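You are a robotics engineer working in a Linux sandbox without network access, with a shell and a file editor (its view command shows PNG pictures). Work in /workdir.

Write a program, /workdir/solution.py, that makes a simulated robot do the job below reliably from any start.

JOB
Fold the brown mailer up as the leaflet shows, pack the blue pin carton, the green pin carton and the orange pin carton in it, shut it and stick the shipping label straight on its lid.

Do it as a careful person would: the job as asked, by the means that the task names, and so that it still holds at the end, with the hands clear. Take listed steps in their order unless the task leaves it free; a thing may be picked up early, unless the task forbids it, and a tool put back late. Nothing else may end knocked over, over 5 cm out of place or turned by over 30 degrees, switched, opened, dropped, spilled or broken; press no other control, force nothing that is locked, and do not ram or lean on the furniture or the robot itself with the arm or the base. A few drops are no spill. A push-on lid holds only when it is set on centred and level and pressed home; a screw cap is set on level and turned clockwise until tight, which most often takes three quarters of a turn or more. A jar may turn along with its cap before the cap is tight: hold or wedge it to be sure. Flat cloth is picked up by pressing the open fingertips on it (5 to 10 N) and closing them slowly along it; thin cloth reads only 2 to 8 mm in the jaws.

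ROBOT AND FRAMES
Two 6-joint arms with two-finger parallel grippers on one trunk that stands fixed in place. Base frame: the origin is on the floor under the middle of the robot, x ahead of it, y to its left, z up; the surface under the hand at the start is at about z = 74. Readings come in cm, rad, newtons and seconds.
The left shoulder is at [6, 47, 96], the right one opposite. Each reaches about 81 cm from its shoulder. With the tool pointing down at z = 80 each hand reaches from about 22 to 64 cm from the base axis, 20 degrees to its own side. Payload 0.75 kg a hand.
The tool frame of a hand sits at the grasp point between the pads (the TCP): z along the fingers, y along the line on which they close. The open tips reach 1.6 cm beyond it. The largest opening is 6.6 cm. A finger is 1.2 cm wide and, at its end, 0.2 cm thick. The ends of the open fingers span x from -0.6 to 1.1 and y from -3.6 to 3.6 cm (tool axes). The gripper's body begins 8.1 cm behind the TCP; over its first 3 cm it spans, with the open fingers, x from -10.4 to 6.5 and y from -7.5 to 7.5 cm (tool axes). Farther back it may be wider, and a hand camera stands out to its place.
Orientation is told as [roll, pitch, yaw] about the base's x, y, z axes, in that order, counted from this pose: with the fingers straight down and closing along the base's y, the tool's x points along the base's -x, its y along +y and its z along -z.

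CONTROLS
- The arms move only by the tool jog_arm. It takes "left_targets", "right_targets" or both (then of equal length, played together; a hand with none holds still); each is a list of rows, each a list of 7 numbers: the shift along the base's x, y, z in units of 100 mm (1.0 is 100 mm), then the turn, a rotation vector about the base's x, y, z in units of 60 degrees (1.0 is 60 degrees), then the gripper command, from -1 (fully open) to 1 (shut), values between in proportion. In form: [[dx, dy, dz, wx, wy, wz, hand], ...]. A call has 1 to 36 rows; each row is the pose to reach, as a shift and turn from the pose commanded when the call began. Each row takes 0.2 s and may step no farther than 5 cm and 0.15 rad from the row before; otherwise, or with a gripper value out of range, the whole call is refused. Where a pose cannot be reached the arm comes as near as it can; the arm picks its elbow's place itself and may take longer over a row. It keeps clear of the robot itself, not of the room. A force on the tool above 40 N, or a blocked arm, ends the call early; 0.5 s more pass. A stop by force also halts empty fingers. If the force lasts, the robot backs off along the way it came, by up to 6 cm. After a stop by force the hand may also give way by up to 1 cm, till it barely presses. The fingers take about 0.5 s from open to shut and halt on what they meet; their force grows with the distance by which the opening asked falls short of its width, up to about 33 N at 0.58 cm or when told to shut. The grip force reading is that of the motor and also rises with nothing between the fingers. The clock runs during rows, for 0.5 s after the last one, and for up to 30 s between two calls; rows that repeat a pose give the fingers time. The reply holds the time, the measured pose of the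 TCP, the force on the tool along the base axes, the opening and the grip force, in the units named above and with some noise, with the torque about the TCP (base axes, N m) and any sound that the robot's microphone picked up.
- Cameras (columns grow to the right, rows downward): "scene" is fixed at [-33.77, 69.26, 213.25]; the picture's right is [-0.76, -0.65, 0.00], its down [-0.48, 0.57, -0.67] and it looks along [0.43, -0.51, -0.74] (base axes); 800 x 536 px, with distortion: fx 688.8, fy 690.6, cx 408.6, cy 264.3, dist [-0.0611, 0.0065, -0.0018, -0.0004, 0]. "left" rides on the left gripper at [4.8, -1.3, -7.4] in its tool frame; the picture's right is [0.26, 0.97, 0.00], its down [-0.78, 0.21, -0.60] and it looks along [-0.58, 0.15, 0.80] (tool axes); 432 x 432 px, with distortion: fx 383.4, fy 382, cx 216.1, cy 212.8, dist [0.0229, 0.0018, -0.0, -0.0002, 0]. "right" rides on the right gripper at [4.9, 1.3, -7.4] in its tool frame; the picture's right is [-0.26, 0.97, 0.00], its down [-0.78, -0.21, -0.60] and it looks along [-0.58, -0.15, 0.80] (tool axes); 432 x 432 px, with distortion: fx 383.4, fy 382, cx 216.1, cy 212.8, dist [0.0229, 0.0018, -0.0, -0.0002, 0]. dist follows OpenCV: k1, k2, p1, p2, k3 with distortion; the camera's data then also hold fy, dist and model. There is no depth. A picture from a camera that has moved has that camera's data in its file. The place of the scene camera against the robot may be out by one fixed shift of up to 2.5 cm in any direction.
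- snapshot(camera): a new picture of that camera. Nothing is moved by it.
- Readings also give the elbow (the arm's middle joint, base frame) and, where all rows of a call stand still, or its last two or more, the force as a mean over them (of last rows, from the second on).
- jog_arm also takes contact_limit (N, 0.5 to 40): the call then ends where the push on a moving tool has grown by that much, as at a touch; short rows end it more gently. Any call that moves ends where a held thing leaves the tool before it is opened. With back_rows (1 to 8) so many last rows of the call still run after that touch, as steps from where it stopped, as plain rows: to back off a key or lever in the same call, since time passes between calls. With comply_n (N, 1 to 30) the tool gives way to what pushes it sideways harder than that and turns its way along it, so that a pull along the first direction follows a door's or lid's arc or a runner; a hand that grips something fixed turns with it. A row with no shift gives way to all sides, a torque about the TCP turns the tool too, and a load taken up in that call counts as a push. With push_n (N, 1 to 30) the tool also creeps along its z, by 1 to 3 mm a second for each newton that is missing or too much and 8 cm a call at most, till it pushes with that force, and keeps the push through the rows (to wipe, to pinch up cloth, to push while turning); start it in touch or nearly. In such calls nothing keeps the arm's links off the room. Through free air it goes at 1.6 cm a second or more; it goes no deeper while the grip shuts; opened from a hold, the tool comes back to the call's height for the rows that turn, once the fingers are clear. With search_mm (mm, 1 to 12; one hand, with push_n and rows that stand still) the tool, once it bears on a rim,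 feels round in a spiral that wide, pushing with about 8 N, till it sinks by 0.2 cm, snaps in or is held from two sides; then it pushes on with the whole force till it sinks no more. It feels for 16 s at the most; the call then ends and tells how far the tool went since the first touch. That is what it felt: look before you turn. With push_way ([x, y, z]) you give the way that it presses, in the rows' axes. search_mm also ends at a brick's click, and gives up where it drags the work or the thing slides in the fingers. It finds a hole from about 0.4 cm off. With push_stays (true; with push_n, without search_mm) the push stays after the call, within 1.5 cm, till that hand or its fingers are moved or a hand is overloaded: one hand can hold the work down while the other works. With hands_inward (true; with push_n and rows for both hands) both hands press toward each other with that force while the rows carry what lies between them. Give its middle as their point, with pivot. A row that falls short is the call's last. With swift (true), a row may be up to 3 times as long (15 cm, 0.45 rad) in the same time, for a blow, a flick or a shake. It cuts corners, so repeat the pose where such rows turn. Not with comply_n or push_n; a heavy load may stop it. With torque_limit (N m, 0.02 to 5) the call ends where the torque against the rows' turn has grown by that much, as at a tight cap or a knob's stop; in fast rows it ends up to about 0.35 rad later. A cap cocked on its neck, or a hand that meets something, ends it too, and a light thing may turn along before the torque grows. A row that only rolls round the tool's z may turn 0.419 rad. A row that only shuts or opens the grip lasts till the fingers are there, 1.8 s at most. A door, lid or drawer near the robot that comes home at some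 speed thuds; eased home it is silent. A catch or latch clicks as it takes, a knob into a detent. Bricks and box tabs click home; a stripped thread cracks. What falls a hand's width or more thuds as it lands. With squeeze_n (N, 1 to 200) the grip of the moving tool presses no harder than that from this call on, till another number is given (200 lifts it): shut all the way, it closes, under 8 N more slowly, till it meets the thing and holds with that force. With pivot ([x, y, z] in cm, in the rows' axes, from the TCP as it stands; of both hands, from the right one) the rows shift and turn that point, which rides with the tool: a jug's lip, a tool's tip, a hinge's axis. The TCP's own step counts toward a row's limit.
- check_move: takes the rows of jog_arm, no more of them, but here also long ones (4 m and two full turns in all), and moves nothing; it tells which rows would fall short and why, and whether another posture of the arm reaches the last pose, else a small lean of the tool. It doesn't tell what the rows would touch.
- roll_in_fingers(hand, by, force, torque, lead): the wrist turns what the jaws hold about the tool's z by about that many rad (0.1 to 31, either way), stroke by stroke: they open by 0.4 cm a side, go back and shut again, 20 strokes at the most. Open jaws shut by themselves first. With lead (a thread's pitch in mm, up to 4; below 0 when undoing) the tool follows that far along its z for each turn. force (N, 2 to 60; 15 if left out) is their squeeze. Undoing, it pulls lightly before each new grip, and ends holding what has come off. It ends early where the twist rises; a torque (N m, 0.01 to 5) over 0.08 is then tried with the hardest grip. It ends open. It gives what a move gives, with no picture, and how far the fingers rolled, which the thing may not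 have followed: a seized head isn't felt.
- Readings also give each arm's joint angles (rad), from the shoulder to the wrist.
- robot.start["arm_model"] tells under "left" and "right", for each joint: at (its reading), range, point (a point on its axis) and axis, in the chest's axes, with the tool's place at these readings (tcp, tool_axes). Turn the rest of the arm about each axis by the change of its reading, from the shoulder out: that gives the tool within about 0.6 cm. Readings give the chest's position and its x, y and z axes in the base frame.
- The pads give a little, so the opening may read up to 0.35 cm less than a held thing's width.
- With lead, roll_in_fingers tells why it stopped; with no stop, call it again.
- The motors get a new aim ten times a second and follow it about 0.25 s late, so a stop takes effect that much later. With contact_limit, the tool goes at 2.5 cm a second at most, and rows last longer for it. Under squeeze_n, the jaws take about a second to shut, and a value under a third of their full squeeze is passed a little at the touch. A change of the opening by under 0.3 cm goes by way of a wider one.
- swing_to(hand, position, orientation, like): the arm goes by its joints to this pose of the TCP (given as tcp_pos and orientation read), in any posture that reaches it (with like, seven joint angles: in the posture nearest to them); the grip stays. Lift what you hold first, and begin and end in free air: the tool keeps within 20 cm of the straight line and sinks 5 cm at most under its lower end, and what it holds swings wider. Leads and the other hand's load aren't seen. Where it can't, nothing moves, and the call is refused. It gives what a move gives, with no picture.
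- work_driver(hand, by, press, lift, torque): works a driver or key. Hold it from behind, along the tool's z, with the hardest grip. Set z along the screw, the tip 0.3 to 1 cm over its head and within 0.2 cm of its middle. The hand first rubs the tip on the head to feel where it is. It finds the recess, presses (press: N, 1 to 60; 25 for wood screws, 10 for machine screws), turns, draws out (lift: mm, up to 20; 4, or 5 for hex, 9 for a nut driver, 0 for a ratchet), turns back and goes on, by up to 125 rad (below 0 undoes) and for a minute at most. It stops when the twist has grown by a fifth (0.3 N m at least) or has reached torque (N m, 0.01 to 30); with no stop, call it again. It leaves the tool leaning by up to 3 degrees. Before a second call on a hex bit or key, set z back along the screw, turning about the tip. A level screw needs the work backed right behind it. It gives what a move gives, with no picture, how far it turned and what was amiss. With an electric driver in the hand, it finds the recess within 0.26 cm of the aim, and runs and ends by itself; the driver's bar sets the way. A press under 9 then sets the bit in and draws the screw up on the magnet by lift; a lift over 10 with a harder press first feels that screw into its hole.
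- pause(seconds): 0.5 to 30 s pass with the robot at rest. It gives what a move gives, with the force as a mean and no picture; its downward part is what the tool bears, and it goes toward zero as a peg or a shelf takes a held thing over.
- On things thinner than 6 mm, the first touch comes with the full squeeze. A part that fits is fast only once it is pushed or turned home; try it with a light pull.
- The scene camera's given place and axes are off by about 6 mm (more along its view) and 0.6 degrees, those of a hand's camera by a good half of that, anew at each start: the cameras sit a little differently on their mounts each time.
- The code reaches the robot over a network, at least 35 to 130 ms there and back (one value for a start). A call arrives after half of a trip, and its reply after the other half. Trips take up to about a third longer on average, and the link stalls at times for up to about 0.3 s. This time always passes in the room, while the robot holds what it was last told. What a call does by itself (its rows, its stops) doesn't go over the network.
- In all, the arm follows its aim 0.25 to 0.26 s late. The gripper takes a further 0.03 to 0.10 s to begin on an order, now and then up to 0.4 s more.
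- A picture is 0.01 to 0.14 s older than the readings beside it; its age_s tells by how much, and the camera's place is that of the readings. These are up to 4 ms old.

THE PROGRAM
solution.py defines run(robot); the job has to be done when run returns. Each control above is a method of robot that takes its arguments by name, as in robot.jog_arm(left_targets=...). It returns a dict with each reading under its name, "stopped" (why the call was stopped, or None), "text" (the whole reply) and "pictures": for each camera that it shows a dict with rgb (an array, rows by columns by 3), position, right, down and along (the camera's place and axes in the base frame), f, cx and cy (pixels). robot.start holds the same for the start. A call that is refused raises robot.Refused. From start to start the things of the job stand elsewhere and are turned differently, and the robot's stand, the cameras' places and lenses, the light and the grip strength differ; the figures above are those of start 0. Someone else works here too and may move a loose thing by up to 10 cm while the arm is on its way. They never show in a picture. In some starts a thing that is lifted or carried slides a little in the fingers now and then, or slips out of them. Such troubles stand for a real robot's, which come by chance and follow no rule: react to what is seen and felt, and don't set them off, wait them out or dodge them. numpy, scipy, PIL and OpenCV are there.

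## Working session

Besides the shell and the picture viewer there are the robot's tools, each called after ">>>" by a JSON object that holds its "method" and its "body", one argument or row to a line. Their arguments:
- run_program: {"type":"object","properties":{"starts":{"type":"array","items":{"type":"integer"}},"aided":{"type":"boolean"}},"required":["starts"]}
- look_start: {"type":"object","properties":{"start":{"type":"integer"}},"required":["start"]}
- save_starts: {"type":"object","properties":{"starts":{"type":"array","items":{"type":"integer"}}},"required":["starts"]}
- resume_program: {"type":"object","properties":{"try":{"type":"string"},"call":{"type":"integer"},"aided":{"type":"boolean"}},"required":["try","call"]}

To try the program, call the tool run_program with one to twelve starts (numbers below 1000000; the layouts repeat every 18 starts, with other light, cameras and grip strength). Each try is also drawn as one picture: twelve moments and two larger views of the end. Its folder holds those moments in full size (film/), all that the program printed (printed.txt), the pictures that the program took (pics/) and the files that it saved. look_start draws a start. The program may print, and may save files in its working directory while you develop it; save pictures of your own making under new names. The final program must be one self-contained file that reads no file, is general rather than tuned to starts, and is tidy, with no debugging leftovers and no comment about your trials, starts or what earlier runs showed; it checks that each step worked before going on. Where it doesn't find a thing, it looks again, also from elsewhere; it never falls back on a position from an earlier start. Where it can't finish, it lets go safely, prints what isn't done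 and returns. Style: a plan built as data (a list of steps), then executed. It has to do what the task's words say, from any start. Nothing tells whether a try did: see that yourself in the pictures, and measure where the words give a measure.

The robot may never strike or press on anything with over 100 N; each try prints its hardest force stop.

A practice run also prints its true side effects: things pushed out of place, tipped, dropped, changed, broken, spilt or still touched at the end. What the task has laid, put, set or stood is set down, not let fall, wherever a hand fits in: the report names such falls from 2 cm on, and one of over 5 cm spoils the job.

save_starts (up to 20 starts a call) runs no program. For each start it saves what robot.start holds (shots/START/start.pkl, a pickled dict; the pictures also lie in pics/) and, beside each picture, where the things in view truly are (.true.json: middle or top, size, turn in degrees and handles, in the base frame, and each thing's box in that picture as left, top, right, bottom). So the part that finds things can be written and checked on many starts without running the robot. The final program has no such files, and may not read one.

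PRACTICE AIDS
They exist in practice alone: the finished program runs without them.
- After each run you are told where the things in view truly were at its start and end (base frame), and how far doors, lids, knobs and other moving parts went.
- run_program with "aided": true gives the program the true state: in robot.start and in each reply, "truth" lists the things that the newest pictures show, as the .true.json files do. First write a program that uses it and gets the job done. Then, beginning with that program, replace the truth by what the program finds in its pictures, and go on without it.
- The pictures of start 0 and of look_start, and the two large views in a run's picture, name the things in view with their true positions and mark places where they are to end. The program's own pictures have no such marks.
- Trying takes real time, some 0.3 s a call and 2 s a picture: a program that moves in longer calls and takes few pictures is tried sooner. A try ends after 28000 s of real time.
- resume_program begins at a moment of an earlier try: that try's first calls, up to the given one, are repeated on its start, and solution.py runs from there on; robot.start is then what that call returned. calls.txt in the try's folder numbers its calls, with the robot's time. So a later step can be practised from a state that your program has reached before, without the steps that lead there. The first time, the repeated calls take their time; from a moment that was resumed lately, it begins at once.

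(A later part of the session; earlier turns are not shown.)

```bash
cd /workdir/dev; ls -la; wc -l kin.py arms.py model.py see.py job.py dev2.py mk2.py; cat job.py
```

```text
total 588
drwxr-xr-x 2 agent agent  4096 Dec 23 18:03 .
drwxr-xr-x 7 agent agent  4096 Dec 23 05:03 ..
-rw-r--r-- 1 agent agent   239 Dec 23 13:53 a.txt
-rw-r--r-- 1 agent agent  9398 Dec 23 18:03 arms.py
-rw-r--r-- 1 agent agent  7747 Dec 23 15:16 arms_old.py
-rw-r--r-- 1 agent agent   254 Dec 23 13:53 b.txt
-rw-r--r-- 1 agent agent  1195 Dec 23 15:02 c1.py
-rw-r--r-- 1 agent agent   972 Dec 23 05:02 cam0.py
-rw-r--r-- 1 agent agent   235 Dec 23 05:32 chk.py
-rw-r--r-- 1 agent agent  4248 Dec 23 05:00 core0.py
-rw-r--r-- 1 agent agent  6517 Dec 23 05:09 core1.py
-rw-r--r-- 1 agent agent  7267 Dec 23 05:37 core2.py
-rw-r--r-- 1 agent agent  6754 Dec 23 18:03 dev2.py
-rw-r--r-- 1 agent agent  3733 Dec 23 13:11 devrun.py
-rw-r--r-- 1 agent agent  4157 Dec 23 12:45 dry.py
-rw-r--r-- 1 agent agent  6477 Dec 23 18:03 dry2.py
-rw-r--r-- 1 agent agent  3402 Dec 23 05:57 dz.py
-rw-r--r-- 1 agent agent  1877 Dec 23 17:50 e1.py
-rw-r--r-- 1 agent agent  2022 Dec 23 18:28 e2.py
-rw-r--r-- 1 agent agent   886 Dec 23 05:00 e3.py
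-rw-r--r-- 1 agent agent  1847 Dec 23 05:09 e4.py
-rw-r--r-- 1 agent agent  1979 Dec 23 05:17 e5.py
-rw-r--r-- 1 agent agent  1131 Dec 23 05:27 e6.py
-rw-r--r-- 1 agent agent   673 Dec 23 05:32 e7.py
-rw-r--r-- 1 agent agent  1212 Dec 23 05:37 e8.py
-rw-r--r-- 1 agent agent 14169 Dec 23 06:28 fold1.py
-rw-r--r-- 1 agent agent 16865 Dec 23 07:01 fold2.py
-rw-r--r-- 1 agent agent  1151 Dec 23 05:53 grid.py
-rw-r--r-- 1 agent agent 47123 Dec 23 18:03 job.py
-rw-r--r-- 1 agent agent 40085 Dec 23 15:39 job_v1.py
-rw-r--r-- 1 agent agent 42160 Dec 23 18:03 job_v2.py
-rw-r--r-- 1 agent agent  2937 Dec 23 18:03 kin.py
-rw-r--r-- 1 agent agent  1434 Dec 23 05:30 kp.py
-rw-r--r-- 1 agent agent  1771 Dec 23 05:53 lay.py
-rw-r--r-- 1 agent agent   526 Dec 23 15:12 lay2.py
-rw-r--r-- 1 agent agent   866 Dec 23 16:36 lg.py
-rw-r--r-- 1 agent agent   546 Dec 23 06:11 mk.py
-rw-r--r-- 1 agent agent  1439 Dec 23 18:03 mk2.py
-rw-r--r-- 1 agent agent  2075 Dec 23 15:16 model.py
-rw-r--r-- 1 agent agent  2071 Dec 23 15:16 model_old.py
-rw-r--r-- 1 agent agent   486 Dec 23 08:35 o1.py
-rw-r--r-- 1 agent agent   628 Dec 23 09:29 o2.py
-rw-r--r-- 1 agent agent  2533 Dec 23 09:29 o3.py
-rw-r--r-- 1 agent agent  1003 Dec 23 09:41 o4.py
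-rw-r--r-- 1 agent agent  1940 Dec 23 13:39 o5.py
-rw-r--r-- 1 agent agent  2464 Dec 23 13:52 o6.py
-rw-r--r-- 1 agent agent  1484 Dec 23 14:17 o7.py
-rw-r--r-- 1 agent agent  2862 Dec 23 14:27 o8.py
-rw-r--r-- 1 agent agent  4373 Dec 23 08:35 opt.py
-rw-r--r-- 1 agent agent  3563 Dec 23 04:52 outline.py
-rw-r--r-- 1 agent agent  1793 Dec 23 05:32 p1.py
-rw-r--r-- 1 agent agent  1202 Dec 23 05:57 s1.py
-rw-r--r-- 1 agent agent   917 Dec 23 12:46 s2.out
-rw-r--r-- 1 agent agent  1478 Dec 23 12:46 s2.py
-rw-r--r-- 1 agent agent  1902 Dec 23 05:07 sag.py
-rw-r--r-- 1 agent agent 20163 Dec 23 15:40 see.py
-rw-r--r-- 1 agent agent 14026 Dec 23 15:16 see_old.py
-rwxr-xr-x 1 agent agent   899 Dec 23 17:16 sl.sh
-rw-r--r-- 1 agent agent  1737 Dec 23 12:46 srch.py
-rw-r--r-- 1 agent agent   906 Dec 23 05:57 t1.py
-rw-r--r-- 1 agent agent   959 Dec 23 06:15 t2.py
-rw-r--r-- 1 agent agent   616 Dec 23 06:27 tab.py
-rw-r--r-- 1 agent agent  1156 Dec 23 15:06 v1.py
-rw-r--r-- 1 agent agent  1192 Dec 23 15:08 v2.py
-rw-r--r-- 1 agent agent   331 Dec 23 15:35 v3.py
-rw-r--r-- 1 agent agent   455 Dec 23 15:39 v4.py
-rw-r--r-- 1 agent agent  1501 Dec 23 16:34 v5.py
-rw-r--r-- 1 agent agent   922 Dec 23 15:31 vb.py
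-rw-r--r-- 1 agent agent  1631 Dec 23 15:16 vlib.py
-rw-r--r-- 1 agent agent  7255 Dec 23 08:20 x1.py
-rw-r--r-- 1 agent agent  1005 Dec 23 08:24 x2.py
-rw-r--r-- 1 agent agent  1607 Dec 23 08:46 x3.py
-rw-r--r-- 1 agent agent 19915 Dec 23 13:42 x4.py
-rw-r--r-- 1 agent agent 14108 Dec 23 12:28 x4_cf.py
-rw-r--r-- 1 agent agent 13524 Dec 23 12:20 x4_old.py
-rw-r--r-- 1 agent agent  1067 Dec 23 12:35 x5.py
-rw-r--r-- 1 agent agent  1149 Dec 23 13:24 x6.py
-rw-r--r-- 1 agent agent  6079 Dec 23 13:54 x7.py
-rw-r--r-- 1 agent agent  2851 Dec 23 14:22 x8.py
-rw-r--r-- 1 agent agent   489 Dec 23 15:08 x9.py
-rw-r--r-- 1 agent agent  1559 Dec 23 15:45 y1.py
  113 kin.py
  207 arms.py
   37 model.py
  339 see.py
  930 job.py
   96 dev2.py
   18 mk2.py
 1740 total


CARTON, LABEL, FEEDER_TOP = (15.6, 3.0, 1.6), (11.4, 7.6, 0.0), 81.5
COLOURS = ('blue', 'green', 'orange')
FLAP = 64

# Camera places, laid out for the left hand: eye, point looked at, and the azimuth of the picture's downward direction.
SURVEY = (((25, 56, 112), (36, 53, 74), 0), ((27, 44, 114), (41, 42, 74), 10), ((26, 26, 114), (42, 27, 74), 10), ((18, 15, 99), (42, 6, 74), -13),
          ((32, 15, 101), (42, 6, 74), -150), ((48, 14, 106), (33, 5, 74), -152), ((38, 20, 99), (33, 1, 74), -25),
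          ((38, 35, 103), (37, 2, 74), 132), ((49, 9, 98), (32, 4, 74), 114))
SIGHTS = {'blank': (((-4, 19, 30), (7, 8, 0), -35), ((-7, 24, 26), (5, 4, 0), -55)),
          'flaps': (((-9, 29, 26), (4, 10, 0), -55), ((-7, 24, 26), (5, 4, 0), -55)),
          'tray': (((-9, 24, 24), (0, 6, 4), -65), ((-14, 18, 27), (0, 6, 4), -40)),
          'walls': (((0, 26, 26), (-3, 6, 4), -85), ((-9, 24, 24), (0, 6, 4), -65)),
          'lid': (((-13, 26, 24), (3, 4, 8), -55), ((-6, 30, 26), (2, 4, 8), -75)),
          'box': (((-5, 17, 28), (0, 1, 6), -70), ((-10, 14, 28), (0, 1, 6), -50))}


class Job:
    """The robot and what is known of the things: the mailer's pose and creases, the cartons' poses and the label's."""

    def __init__(self, robot):
        self.robot, self.arms = robot, Arms(robot)
        self.cameras = {h: Camera(h, robot.start) for h in HANDS}
        self.tray, self.folds, self.lane, self.holder, self.attempt = None, {}, 0.0, None, 0
        self.cartons, self.packed, self.label, self.table = {}, [], None, None

    def aimed(self, point, R, spot=TIP):
        return self.tray @ tip(point, R, spot)

    def toward(self, vector):
        return self.tray[:3, :3] @ vector

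    def on_panel(self, name, folds):
        return self.tray @ panel_frames({**self.folds, **folds})[name]

    def view(self, hand, eye, target, down):
        z = unit(np.subtract(target, eye))
        x = unit(np.cross([cos(down), sin(down), 0], z))
        return mirror(hand, pose(eye, np.c_[x, np.cross(z, x), z]) @ inv(self.cameras['left'].mount))

    def snapshot(self, hand):
        return Picture(self.cameras[hand], self.robot.snapshot(camera=hand)['pictures'][hand])

    def photograph(self, **views):
        self.arms.go(free=True, hold=1, **{h: way(T, ZERO, 6.6) for h, T in views.items()})
        return [self.snapshot(h) for h in views]

    def sight(self, hand, eye, target, down):
        """A view of the mailer, moved toward the hand's shoulder as far as the arm needs it."""
        for back in range(0, 21, 4):
            T = self.tray @ self.view(hand, np.add(eye, back * rz(-np.radians(SIDE[hand] * heading(self.tray))) @ [-0.6, 0.8, 0]), target, down)
            if roomy(hand, T):
                break
        return T

    def look(self, hands, sight='tray', expected=None):
        """Finds the mailer anew with these hands' cameras; expected gives the creases that have just been worked."""
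        expected, pictures = expected or {}, []
        for view in SIGHTS[sight]:
            pictures += self.photograph(**{h: self.sight(h, *view) for h in hands})
            if self.locate(pictures, expected):
                return
        self.tray = search_mailer(pictures, {**self.folds, **expected}, self.tray[:3, 3], 13, heading(self.tray) + np.arange(-36, 37, 4))
        if not self.locate(pictures, expected):
            raise Trouble('the mailer does not look as it should')

    def locate(self, pictures, expected):
        hoped = {**self.folds, **expected}
        loose = {name: 10 if name in expected else 5 if abs(hoped.get(name, 0)) > 5 else 1.5 for name in NAMES}
        fits = [fit_mailer(pictures, self.tray, hoped, loose)]
        if fits[0].flaw > 0.02:
            fits += [fit_mailer(pictures, self.tray, hoped, {name: 2 * doubt for name, doubt in loose.items()}, (56, 44, 32, 24, 16, 10, 6, 4, 3))]
            fits += [fit_mailer(pictures, self.tray, {**hoped, name: self.folds.get(name, 0)}, loose) for name in expected]
        fit = min(fits, key=lambda f: f.flaw)
        if fit.flaw > 0.06 or fit.matched < 30:
            return False
        self.tray, self.folds = level(*fit.tray[:2, 3], TABLE, heading(fit.tray)), fit.folds
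        return True

    def require(self, crease, low, high=180):
        if not low <= self.folds[crease] <= high:
            raise Trouble(f'the {crease} crease stands at {self.folds[crease]:.0f} degrees')

    def has_card(self, hand):
        return 0.1 < self.arms.opening(hand) < 0.7

    def require_card(self, *hands):
        for hand in hands:
            if not self.has_card(hand):
                raise Trouble(f'the {hand} hand has missed the card')


def blend(x, table):
    return [np.interp(x, list(table), column) for column in zip(*table.values())]


def aside(hand):
    return pose([30, SIDE[hand] * 25, 95], slant(110, 10, 0, SIDE[hand]))


def touch_down(job, width, **poses):
    """Lowers the hands onto what lies at about these poses; gives by how much higher each has felt it."""
    arms, heights = job.arms, {}
    arms.go(free=True, **{h: way(shifted(T, 5 * UP), ZERO, width) for h, T in poses.items()})
    arms.go(step=2, **{h: shifted(T, 0.8 * UP) for h, T in poses.items()})
    arms.settle(*poses, within=0.2)
    for _ in range(8):
        arms.go(**{h: shifted(arms.aim[h], -0.25 * UP) for h in poses if h not in heights})
        heights.update({h: (arms.at(h) - T)[2, 3] + (arms.force(h)[2] - 5) / 100 for h, T in poses.items() if h not in heights and arms.force(h)[2] > 5.5})
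        if len(heights) == len(poses):
            return heights
    raise Trouble('nothing was felt under the hand')


def press(job, force, width, **poses):
    heights = touch_down(job, width, **poses)
    job.arms.go(**{h: way(shifted(T, heights[h] * UP), -force * UP) for h, T in poses.items()})


def lift_off(job, *hands, rise=8.0):
    job.arms.go(**{h: [way(None, ZERO), shifted(job.arms.aim[h], rise * UP)] for h in hands})


def bear_down(job, hand, force):
    arms = job.arms
    arms.go(step=0.4, **{hand: way(shifted(arms.aim[hand], -0.5 * UP), -8 * UP)})
    arms.go(**{hand: way(arms.at(hand), -force * UP)})
    if abs(force - arms.force(hand)[2]) > 4:
        arms.go(**{hand: way(None, -np.clip(2 * force - arms.force(hand)[2], 5, 33) * UP)})


# ---- Finding things and making room ----

def survey(job):
    """Looks the table over from many postures: finds the things, and the errors of the arms and cameras with them."""
    pictures = [p for view in SURVEY for p in job.photograph(**{h: job.view(h, *view) for h in HANDS})]
    own = {h: [p for p in pictures if p.camera.hand == h] for h in HANDS}
    for hand, camera in job.cameras.items():
        camera.balance(own[hand])
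    guess = search_mailer(pictures, {}, (31, -2), 24, range(-46, 47, 4))
    fit = fit_mailer(pictures, guess, {}, dict.fromkeys(NAMES, 0.1), (48, 40, 32, 24, 16, 10, 6, 4, 3, 3), leeway=4, calibrate=True)
    if fit.share < 0.6 or fit.matched < 400:
        raise Trouble('the flat mailer was not found')
    job.tray, job.folds = level(*fit.tray[:2, 3], TABLE, heading(fit.tray)), fit.folds
    job.arms.offset = {h: camera.error[:6] for h, camera in job.cameras.items()}
    job.arms.aim = {h: job.arms.at(h) for h in HANDS}
    job.table = np.max(mosaic(own['left'], (0, 0), (75, 80), 1.0, TABLE, lambda p: p.kinds['table']), 0) > 0.5
    job.cartons = {c: find_block(own['left'][:3], c, CARTON, (42, 35, TABLE + 0.8), 32) for c in COLOURS}
    job.label = find_block(own['right'][:3], 'label', LABEL, (44, -44, FEEDER_TOP), 24)
    for colour in COLOURS:
        if job.cartons[colour] is None:
            find_carton(job, colour)
    if job.label is None:
        find_label(job)
    feeder = apply(job.label, [[u, v, 0] for u in (-3.4, 8.6) for v in (-5.9, 5.9)])
    job.lane = float(np.clip(feeder[:, 1].max() + 36.3, 1.5, 12))


def seek(job, hand, name, size, known, height):
    """Looks for a carton or the label where it was, and then all over the hand's side of the table."""
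    s = SIDE[hand]
    spots = [] if known is None else [(known[0, 3], s * known[1, 3])] * 2
    for i, (x, y) in enumerate(spots + [(x, y) for y in (48, 32, 16, 0) for x in (30, 48)]):
        views = [job.view(hand, (x - back * cos(down), y - back * sin(down), height + 29), (x, y, height), down)
                 for back in (9, 15, 3, 21) for down in np.array([0, -30, 30, -60, -90]) - 45 * (i == 1)]
        picture = job.photograph(**{hand: next((T for T in views if roomy(hand, T)), aside(hand))})
        T = find_block(picture, name, size, (x, s * y, height), 16)
        if T is not None:
            return T
    raise Trouble(f'the {name}{" carton" * (name != "label")} was not found')


def find_carton(job, colour):
    job.cartons[colour] = seek(job, 'left', colour, CARTON, job.cartons[colour], TABLE + 0.8)


def find_label(job):
    job.label = seek(job, 'right', 'label', LABEL, job.label, FEEDER_TOP)


def carton_holds(leans):
    """The ways to hold a carton by its middle, as tool poses in its own frame, the most upright first."""
    return [level(0, 0, 0, flip) @ tip([0, 0, -0.3], slant(180, lean, 0), np.array([0.3, 0, 1.6])) for lean in leans for flip in (0, 180)]


def handy(T):
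    return roomy('left', T) and reachable('left', shifted(T, 9.5 * UP)) and abs(inverse('left', T)[5]) < 2.3


def carton_carry(now, spot):
    """A hold by which the hand can move a carton to the spot, and the tool's pose there."""
    for hold in carton_holds((0, 14, -10, 25, -25, 35, -35)):
        goal = min((spot @ level(0, 0, 0.1, flip) @ hold for flip in (0, 180)), key=lambda T: gap(T, now @ hold)[1])
        if handy(now @ hold) and handy(goal):
            return hold, goal
    return None


def carton_line(T):
    return apply(T, np.linspace(-6.5, 6.5, 8)[:, None] * U)[:, :2]


def plan_parking(job):
    """Places for the cartons on bare table, clear of each other and of the room that the folding takes."""
    swept = np.zeros(job.table.shape, np.uint8)
    blank = np.array([[u, v, 0] for u, v in ((-13, 16), (-6, 28), (6, 28), (21, 17), (31, 9), (0, 0))])
    for t in np.linspace(0, 1, 5):
        cv2.fillConvexPoly(swept, np.round(apply(between(job.tray, level(32, job.lane, TABLE), t), blank)[:, 1::-1]).astype(np.int32), 1)
    cv2.fillConvexPoly(swept, np.array([[0, 18], [job.lane + 29, 18], [job.lane + 29, 57], [job.lane + 23, 66], [0, 66]], np.int32), 1)
    room, edge = (cv2.distanceTransform(m.astype(np.uint8), cv2.DIST_L2, 5) for m in (1 - swept, job.table))

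    def margin(distances, T):
        return distances[tuple(np.clip(np.round(carton_line(T)).astype(int), 0, np.subtract(room.shape, 1)).T)].min()

    def good(T):
        return margin(room, T) > 2.5 and any(handy(T @ hold) for hold in carton_holds((0, 14, -10)))
< truncated lines 309-715 >
...thrust, -down]), 4.8)

    def pressing(swing, tilt, down, thrust):
        T, spot = arms.at(hand), TIP - [0, s * 2.5, 0]
        return way(tip(apply(T, spot), turn(job.toward(np.radians([s * tilt, 0, s * swing]))) @ T[:3, :3], spot), job.toward([0, -s * thrust, -down]))
    arms.go(step=1.2, **{hand: [astride(job, hand, 15, 1.5, reach=2.2, up=0.3), backing(0, 0.8), backing(40, 0.9), backing(72, 0.9)]})
    arms.go(step=0.5, hold=1, **{hand: backing(72, 0, 14, 5)})
    for stage in ((-15, 0, 16, 6), (0, 0, 26, 9), (0, 5, 31, 7), (0, 4, 32, 4), (10, -6, 12, 5)):
        arms.go(angle=0.08, **{hand: pressing(*stage)})
    arms.go(step=0.5, **{hand: backing(72, 0.9)})
    arms.go(step=1.2, **{hand: [backing(40, 0.9), backing(0, 0.8)]})


def lock_side(job, hand):
    """Squeezes the side wall shut and presses it down till its tabs click into the base."""
    arms = job.arms
    arms.go(step=1.2, **{hand: [caliper(job, hand, bend) for bend in (110, 130, 145, 160)] + [astride(job, hand, 3, 1.0, 0, 3.2)]})
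    arms.options = {'squeeze_n': 24}
    arms.go(hold=4, **{hand: astride(job, hand, 3, -2, 0, 3.2)})
    locked = bear_on(job, hand, ((6, 24), (2, 29), (6, 31), (0, 33), (5, 33), (-2, 33), (8, 33)))
    arms.options = {'squeeze_n': 200}
    arms.go(**{hand: [way(None, ZERO), way(None, None, 3.0), way(), astride(job, hand, 0, 2, up=5)]})
    if not locked:
        raise Trouble(f'the {hand} wall has not clicked home')
    job.folds.update({hand + ' outer': 90, hand + ' top': 82, hand + ' inner': 98})
    job.look([hand])


# ---- Packing ----

def pack_carton(job):
    """Sets the next carton down in the tray, on those that are in it already."""
    arms = job.arms
    colour = min((c for c in COLOURS if c not in job.packed), key=lambda c: job.cartons[c][1, 3])
    job.look(['left'])
    find_carton(job, colour)
    now, rest = job.cartons[colour], CARD + 0.85 + CARTON[2] * len(job.packed)
    holds = [hold for hold in carton_holds((14, 0, -10)) if handy(now @ hold) and gap(now @ hold, level(0, 0, 0, -90) @ carton_holds([0])[0])[1] < 2.4]
    if not holds:
        raise Trouble(f'the {colour} carton is out of reach')

    def spot(u, v, z):
        return job.tray @ pose([u, v, z], ry(-np.radians(3))) @ level(0, 0, 0, -90 if holds[0][0, 0] < 0 else 90) @ holds[0]
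    grip = grasp_carton(job, colour, holds[0])
    arms.go(left=[way(shifted(grip, 2.6 * UP), 3 * UP), spot(-4, 26, 3.5), spot(-4, 22, 10.3), spot(-3, 0, 10.3), spot(-0.9, 0, 9.8)])
    require_carton(job)
    arms.settle('left')
    arms.go(step=1.5, left=[spot(-0.7, 0, rest + 0.5), way(spot(-0.7, 0, rest), -2 * UP)])
    arms.go(step=2, left=[way(None, ZERO, 3.6), way(), spot(-0.9, 0, 9), spot(-4, 6, 11)])
    job.packed.append(colour)


# ---- Shutting ----

def fold_tuck(job):
    """Takes the tuck flap, starts the lid's crease with it and then folds it over."""
    arms = job.arms

    def grip(lid, a, back=0.0):
        R = tool([-cos(65), -sin(65), 0], UP)
        return job.on_panel('tuck', {'lid': lid, 'tuck': a}) @ pose(np.array([28.2, 8.0, 0.15]) - back * R[:, 2], R)
    job.look(['left'], 'lid')
    lid, tuck = job.folds['lid'], job.folds['tuck']
    arms.go(free=True, left=[way(shifted(grip(lid, tuck, 7), [-4, 4, 0]), ZERO, 5.0), grip(lid, tuck, 7)])
    arms.go(step=2, hold=2, left=[grip(lid, tuck), way(None, None, 1.5), way(None, None, 0.0)])
    job.require_card('left')
    arms.go(step=1.5, hold=2, left=[way(grip(b, 0), -5 * UP) for b in (15, 30, 45)])
    arms.go(step=2, left=[grip(b, 0) for b in (25, 5, -8)])
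    arms.go(step=1.5, left=[way(grip(-3, a), ZERO) for a in range(20, 121, 20)])
    arms.go(step=2, left=[grip(-3, 95), grip(-3, 72), way(None, None, 4.0), way(), grip(0, 68, 7)])
    job.look(HANDS, 'lid', {'tuck': 54, 'lid': 5})
    job.require('tuck', 35)


def start_wings(job):
    """Pinches both wings of the lid and starts their creases."""
    arms = job.arms

    def grip(hand, a, back=0.0, by=ZERO):
        R = tool([-sin(68), -cos(68), 0], -UP)
        T = job.on_panel(hand + ' wing', {hand + ' wing': a}) @ mirror(hand, pose(np.array([18.8, 14.5, 0.15]) - back * R[:, 2], R))
        return shifted(T, job.toward(np.multiply(by, [1, SIDE[hand], 1])))
    now = {h: job.folds[h + ' wing'] for h in HANDS}
    arms.go(free=True, **{h: [way(grip(h, now[h], 6, [0, 8, 2]), ZERO, 5.0), grip(h, now[h], 1, [0, 5, 1])] for h in HANDS})
    arms.go(step=2, hold=2, **{h: [grip(h, now[h]), way(None, None, 1.5), way(None, None, 0.0)] for h in HANDS})
    job.require_card(*HANDS)
    arms.go(step=1.5, **{h: [grip(h, a) for a in (20, 40, 60)] for h in HANDS})
    arms.go(step=2, **{h: [grip(h, 35), way(None, None, 4.5), way(), grip(h, 30, 1, [-2, 5, 1])] for h in HANDS})
    job.look(HANDS, 'lid', {h + ' wing': 28 for h in HANDS})
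    for hand in HANDS:
        job.require(hand + ' wing', 12)


def fold_wings(job):
    """Squeezes the wings flat on the lid, so that they spring back to a right angle, and tips the lid forward with them."""
    arms = job.arms
    if job.attempt:
        job.look(HANDS, 'lid')
    now = job.folds['lid']

    def vee(hand, a, lid, clear=0.0, off=0.15, r=3.3):
        steep, askew = blend(a + lid, {30: (33, 14), 110: (21, 13), 160: (19, 22)})
        steep, askew = blend(a, {110: (steep, askew), 165: (25, 3)})
        R = tool([-sin(steep), -cos(askew) * cos(steep), sin(askew) * cos(steep)], [0, sin(askew), cos(askew)])
        point = np.array([20, 9.7 + r * cos(a) + off * sin(a), 0.15 + r * sin(a) - off * cos(a)])
        width = np.clip((point[2] + clear) / R[2, 1], 0, 6.6)
        return way(job.on_panel('lid', {'lid': lid}) @ mirror(hand, tip(point, R, TIP + [0, width / 2, 0])), None, width)
    arms.go(free=True, **{h: vee(h, -15, now, 3, 0.5, 9) for h in HANDS})
    arms.go(step=1.5, **{h: [vee(h, -5, now, 3, 0.8, 4)] + [vee(h, a, now, c) for a, c in ((30, 2), (65, 1.5), (90, 1), (110, 0.3), (140, 0.2))] for h in HANDS})
    arms.go(step=1.2, hold=5, **{h: [vee(h, 165, now), way(None, None, 0.7)] for h in HANDS})
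    arms.go(step=1.5, **{h: [vee(h, 140, now, 0.2), vee(h, 112, now, 0.2)] for h in HANDS})
    arms.go(step=1.2, hold=2, **{h: [vee(h, 112, lid) for lid in (12, 25, 38, 56)] for h in HANDS})
    arms.go(step=1.5, **{h: [vee(h, 95, 40, 1.0), vee(h, 80, 30, 2.0, 3), vee(h, 60, 24, 2.0, 7)] for h in HANDS})
    job.look(HANDS, 'lid', {'lid': 22, **{h + ' wing': 94 for h in HANDS}})
    for hand in HANDS:
        job.require(hand + ' wing', 85)


def shut_lid(job):
    """With one fingertip on the lid and one on the tuck flap, steers the flap in behind the front wall and presses the lid home."""
    arms = job.arms
    if job.attempt:
        job.look(HANDS, 'lid')
    now = job.folds['lid']

    def spot(name, lid, tuck, u, off):
        return apply(panel_frames({**job.folds, 'lid': lid, 'tuck': tuck})[name], [u, 3.0, -off])

    def vee(lid, tuck, off=0.0, r=3.8):
        A, B = spot('lid', lid, tuck, 20.4, off), spot('tuck', lid, tuck, 23.88 + r, off)
        y = unit(A - B)
        z = turn(-y * np.radians(np.interp(lid + tuck, (100, 180), (38, 0)))) @ np.cross(-y, V)
        return way(job.aimed((A + B) / 2, tool(z * -np.sign(z[2]), y)), None, min(np.linalg.norm(B - A), 6.6))

    def on_lid(lid, off=0.0, force=0.0):
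        return way(job.aimed(spot('lid', lid, 0, 22.3, off), ry(-np.radians(12)) @ rz(np.pi / 2) @ DOWN, TIP + [0, 0.5, 0]), -force * UP, 1.0)
    arms.go(free=True, left=way(shifted(vee(now, 64, 0.8)[0], [0, 4, 6]), ZERO, 6.6), right=aside('right'))
    arms.go(step=1.5, left=[vee(now, 64, 0.8), vee(38, 70), vee(42, 90), vee(46, 122)])
    arms.go(step=1, left=[vee(55, 122), vee(63, 120)])
    arms.go(step=1, left=[vee(68, 105, r=2.0), vee(73, 98, 0.2, 0.2)])
    arms.go(step=0.6, hold=2, left=[on_lid(78), on_lid(90, force=5), on_lid(92, force=16)])
    arms.go(step=1, left=[on_lid(90), on_lid(90, 7)])
    job.look(HANDS, 'box', {'lid': 90, 'tuck': 90})
    job.require('lid', 84)


# ---- Labelling ----

def label_grip(label, azimuth=75, elevation=25, back=0.0):
    """The jaws on the label's near right corner."""
    R = tool([cos(azimuth) * cos(elevation), sin(azimuth) * cos(elevation), -sin(elevation)], UP)
    return label @ tip(np.array([-4.5, -2.2, 0]) - back * R[:, 2] * [1, 1, 0], R)


def take_label(job):
    """Pinches the corner of the label that stands out from the feeder and peels it off."""
    arms = job.arms
    find_label(job)
    label = job.label
    slants = [(75, 25), (80, 25), (80, 32), (80, 40), (85, 45), (70, 45)]
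    lean = next((k for k in slants if all(roomy('right', label_grip(label, *k, back)) for back in (0, 4))), slants[-1])
    arms.go(free=True, right=[way(shifted(label_grip(label, *lean, 4), 8 * UP), ZERO, 3.0), label_grip(label, *lean, 4)])
    arms.settle('right')
    arms.go(step=1.5, hold=2, right=[label_grip(label, *lean), way(None, None, 1.2), way(None, None, 0.0)])
    arms.go(step=0.7, right=[label_grip(label @ pose(by), *lean) for by in ([-1, 0, 3], [-2, 0, 9])])


def lid_middle(job):
    return job.tray @ pose([0.1, 0, 7.5])


def label_on_lid(job):
    """The label's pose against the middle of the lid, as the left camera sees both."""
    pictures = []
    for view in SIGHTS['box']:
        pictures += job.photograph(left=job.sight('left', *view))
        job.locate(pictures, {})
        found = find_block(pictures, 'label', LABEL, lid_middle(job)[:3, 3] + 0.15 * UP, 6)
        if found is not None:
            return inv(lid_middle(job)) @ found
    raise Trouble('the label is not on the lid')


def lay_label(job):
    """Lays the label on the lid, shifts it till it lies straight and in the middle, pins it there and lets go."""
    arms, aim = job.arms, lid_middle(job)
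    arms.go(right=[label_grip(level(40, -28, 92)), label_grip(aim @ pose([2.0, 2.2, 8]))])
    arms.settle('right')
    arms.go(step=0.7, right=[label_grip(aim @ pose(by)) for by in ([2.0, 2.2, 6], [1.1, 1.3, 4.5], [0.45, 0.6, 3], [0, 0, 1])])
    for _ in range(4):
        off = label_on_lid(job)
        if np.linalg.norm(off[:2, 3]) < 0.4 and abs(heading(off)) < 1.5:
            break
        aim = lid_middle(job) @ inv(level(*off[:2, 3], 0, heading(off))) @ inv(lid_middle(job)) @ aim
        arms.go(step=0.5, angle=0.05, right=label_grip(aim @ pose(UP)))
    press(job, 10, 4.0, left=lid_middle(job) @ tip([2.0, 2.0, 0], slant(100, 25, 90)))
    arms.go(step=0.5, right=[way(label_grip(aim @ pose(1.4 * UP)), None, 1.2), way(), label_grip(aim @ pose(1.2 * UP), back=4)])
    arms.go(right=label_grip(aim @ pose(5 * UP), back=10))
    arms.go(free=True, right=aside('right'))
    lift_off(job, 'left', rise=2)


def stick_label(job):
    """Presses the label down all over, from its middle outward."""
    arms = job.arms

    def dab(u, width, up, force=0.0):
        return way(lid_middle(job) @ tip([u, 0, up], slant(180, 8, 0)), -force * UP, width)
    arms.go(free=True, left=dab(0, 2.2, 2))
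    for width in (2.2, 6.0):
        arms.go(step=1.2, left=[w for u in (0, -1.6, -3.2, -4.8, 1.6, 3.2, 4.8) for w in (dab(u, width, 1.0), dab(u, width, 0, 9), way(), dab(u, width, 1.0))])
    lift_off(job, 'left')
    off = label_on_lid(job)
    if abs(heading(off)) > 8:
        raise Trouble('the label is askew')


# ---- The plan ----

# A step's aim in words, its action with the arguments, and how many steps earlier to take it up again when it fails.
Step = namedtuple('Step', 'aim action args back', defaults=((), 0))


def side_steps(hand):
    return [Step(f'fold the {hand} back ear', fold_ear, (hand, 'back')),
            Step(f'fold the {hand} front ear', fold_ear, (hand, 'front')),
            Step(f'raise the {hand} wall', raise_side, (hand,)),
            Step('square the front and back walls', square_walls, (hand,)),
            Step(f'roll the {hand} wall over the ears', roll_side, (hand,), 1),
            Step(f'flatten the {hand} wall\'s top', flatten_top, (hand,), 2),
            Step(f'lock the {hand} wall', lock_side, (hand,), 3)]


PLAN = [Step('find the things', survey),
        Step('make room for folding', make_room),
        Step('slide the blank into place', place_blank),
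        Step('start the side flaps', squeeze_flaps, back=1),
        Step('start the back wall', start_back),
        Step('fold the back wall up', crease_back),
        Step('fold the front wall up', take_front),
        Step('place the mailer for the right wall', shift_tray, (42, None, 25)),
        *side_steps('right'),
        Step('place the mailer for a change of hands', shift_tray, (38, 0, 0)),
        Step('let go of the front wall', release_wall),
        Step('take the front wall', take_wall, ('right',)),
        Step('place the mailer for the left wall', shift_tray, (42, -2, 25)),
        *side_steps('left'),
        Step('place the mailer for packing', shift_tray, (37.5, 2.5, 0)),
        Step('let go of the front wall', release_wall),
        Step('pack the first carton', pack_carton),
        Step('pack the second carton', pack_carton),
        Step('pack the third carton', pack_carton),
        Step('fold the tuck flap', fold_tuck),
        Step('start the wings', start_wings),
        Step('fold the wings in', fold_wings),
        Step('shut the lid', shut_lid),
        Step('take the label', take_label),
        Step('lay the label on the lid', lay_label),
        Step('stick the label down', stick_label)]


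def recover(job):
    """Backs the hands off from what they were doing; one that holds the mailer stays."""
    arms = job.arms
    free = [h for h in HANDS if h != job.holder]
    arms.options = {'squeeze_n': 200}
    arms.go(hold=1, **{h: way(arms.at(h), ZERO, min(arms.opening(h) + 2.5, 6.6)) for h in free})
    arms.go(**{h: shifted(arms.aim[h], 6 * UP - 5 * arms.aim[h][:3, 2]) for h in free})


def stand_clear(job):
    job.arms.go(free=True, **{h: way(aside(h), ZERO, 6.6) for h in HANDS})


def attempt(job, action, *args):
    try:
        action(job, *args)
        return True
    except (Trouble, job.robot.Refused) as trouble:
        print(f'{action.__name__.replace("_", " ")}: {trouble}')
        return False


def carry_out(job, plan):
    """Runs the steps in their order, each up to four times; gives those that are not done."""
    index, failures = 0, Counter()
    while index < len(plan):
        step, job.attempt = plan[index], failures[index]
        if attempt(job, step.action, *step.args):
            index += 1
            continue
        failures[index] += 1
        if failures[index] == 4:
            break
        attempt(job, recover)
        index -= step.back
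    return plan[index:]


def run(robot):
    job = Job(robot)
    undone = carry_out(job, PLAN)
    if undone:
        job.holder = None
        attempt(job, recover)
    attempt(job, stand_clear)
    print('Not done: ' + '; '.join(step.aim for step in undone) if undone else 'The mailer is folded, packed, shut and labelled.')
```

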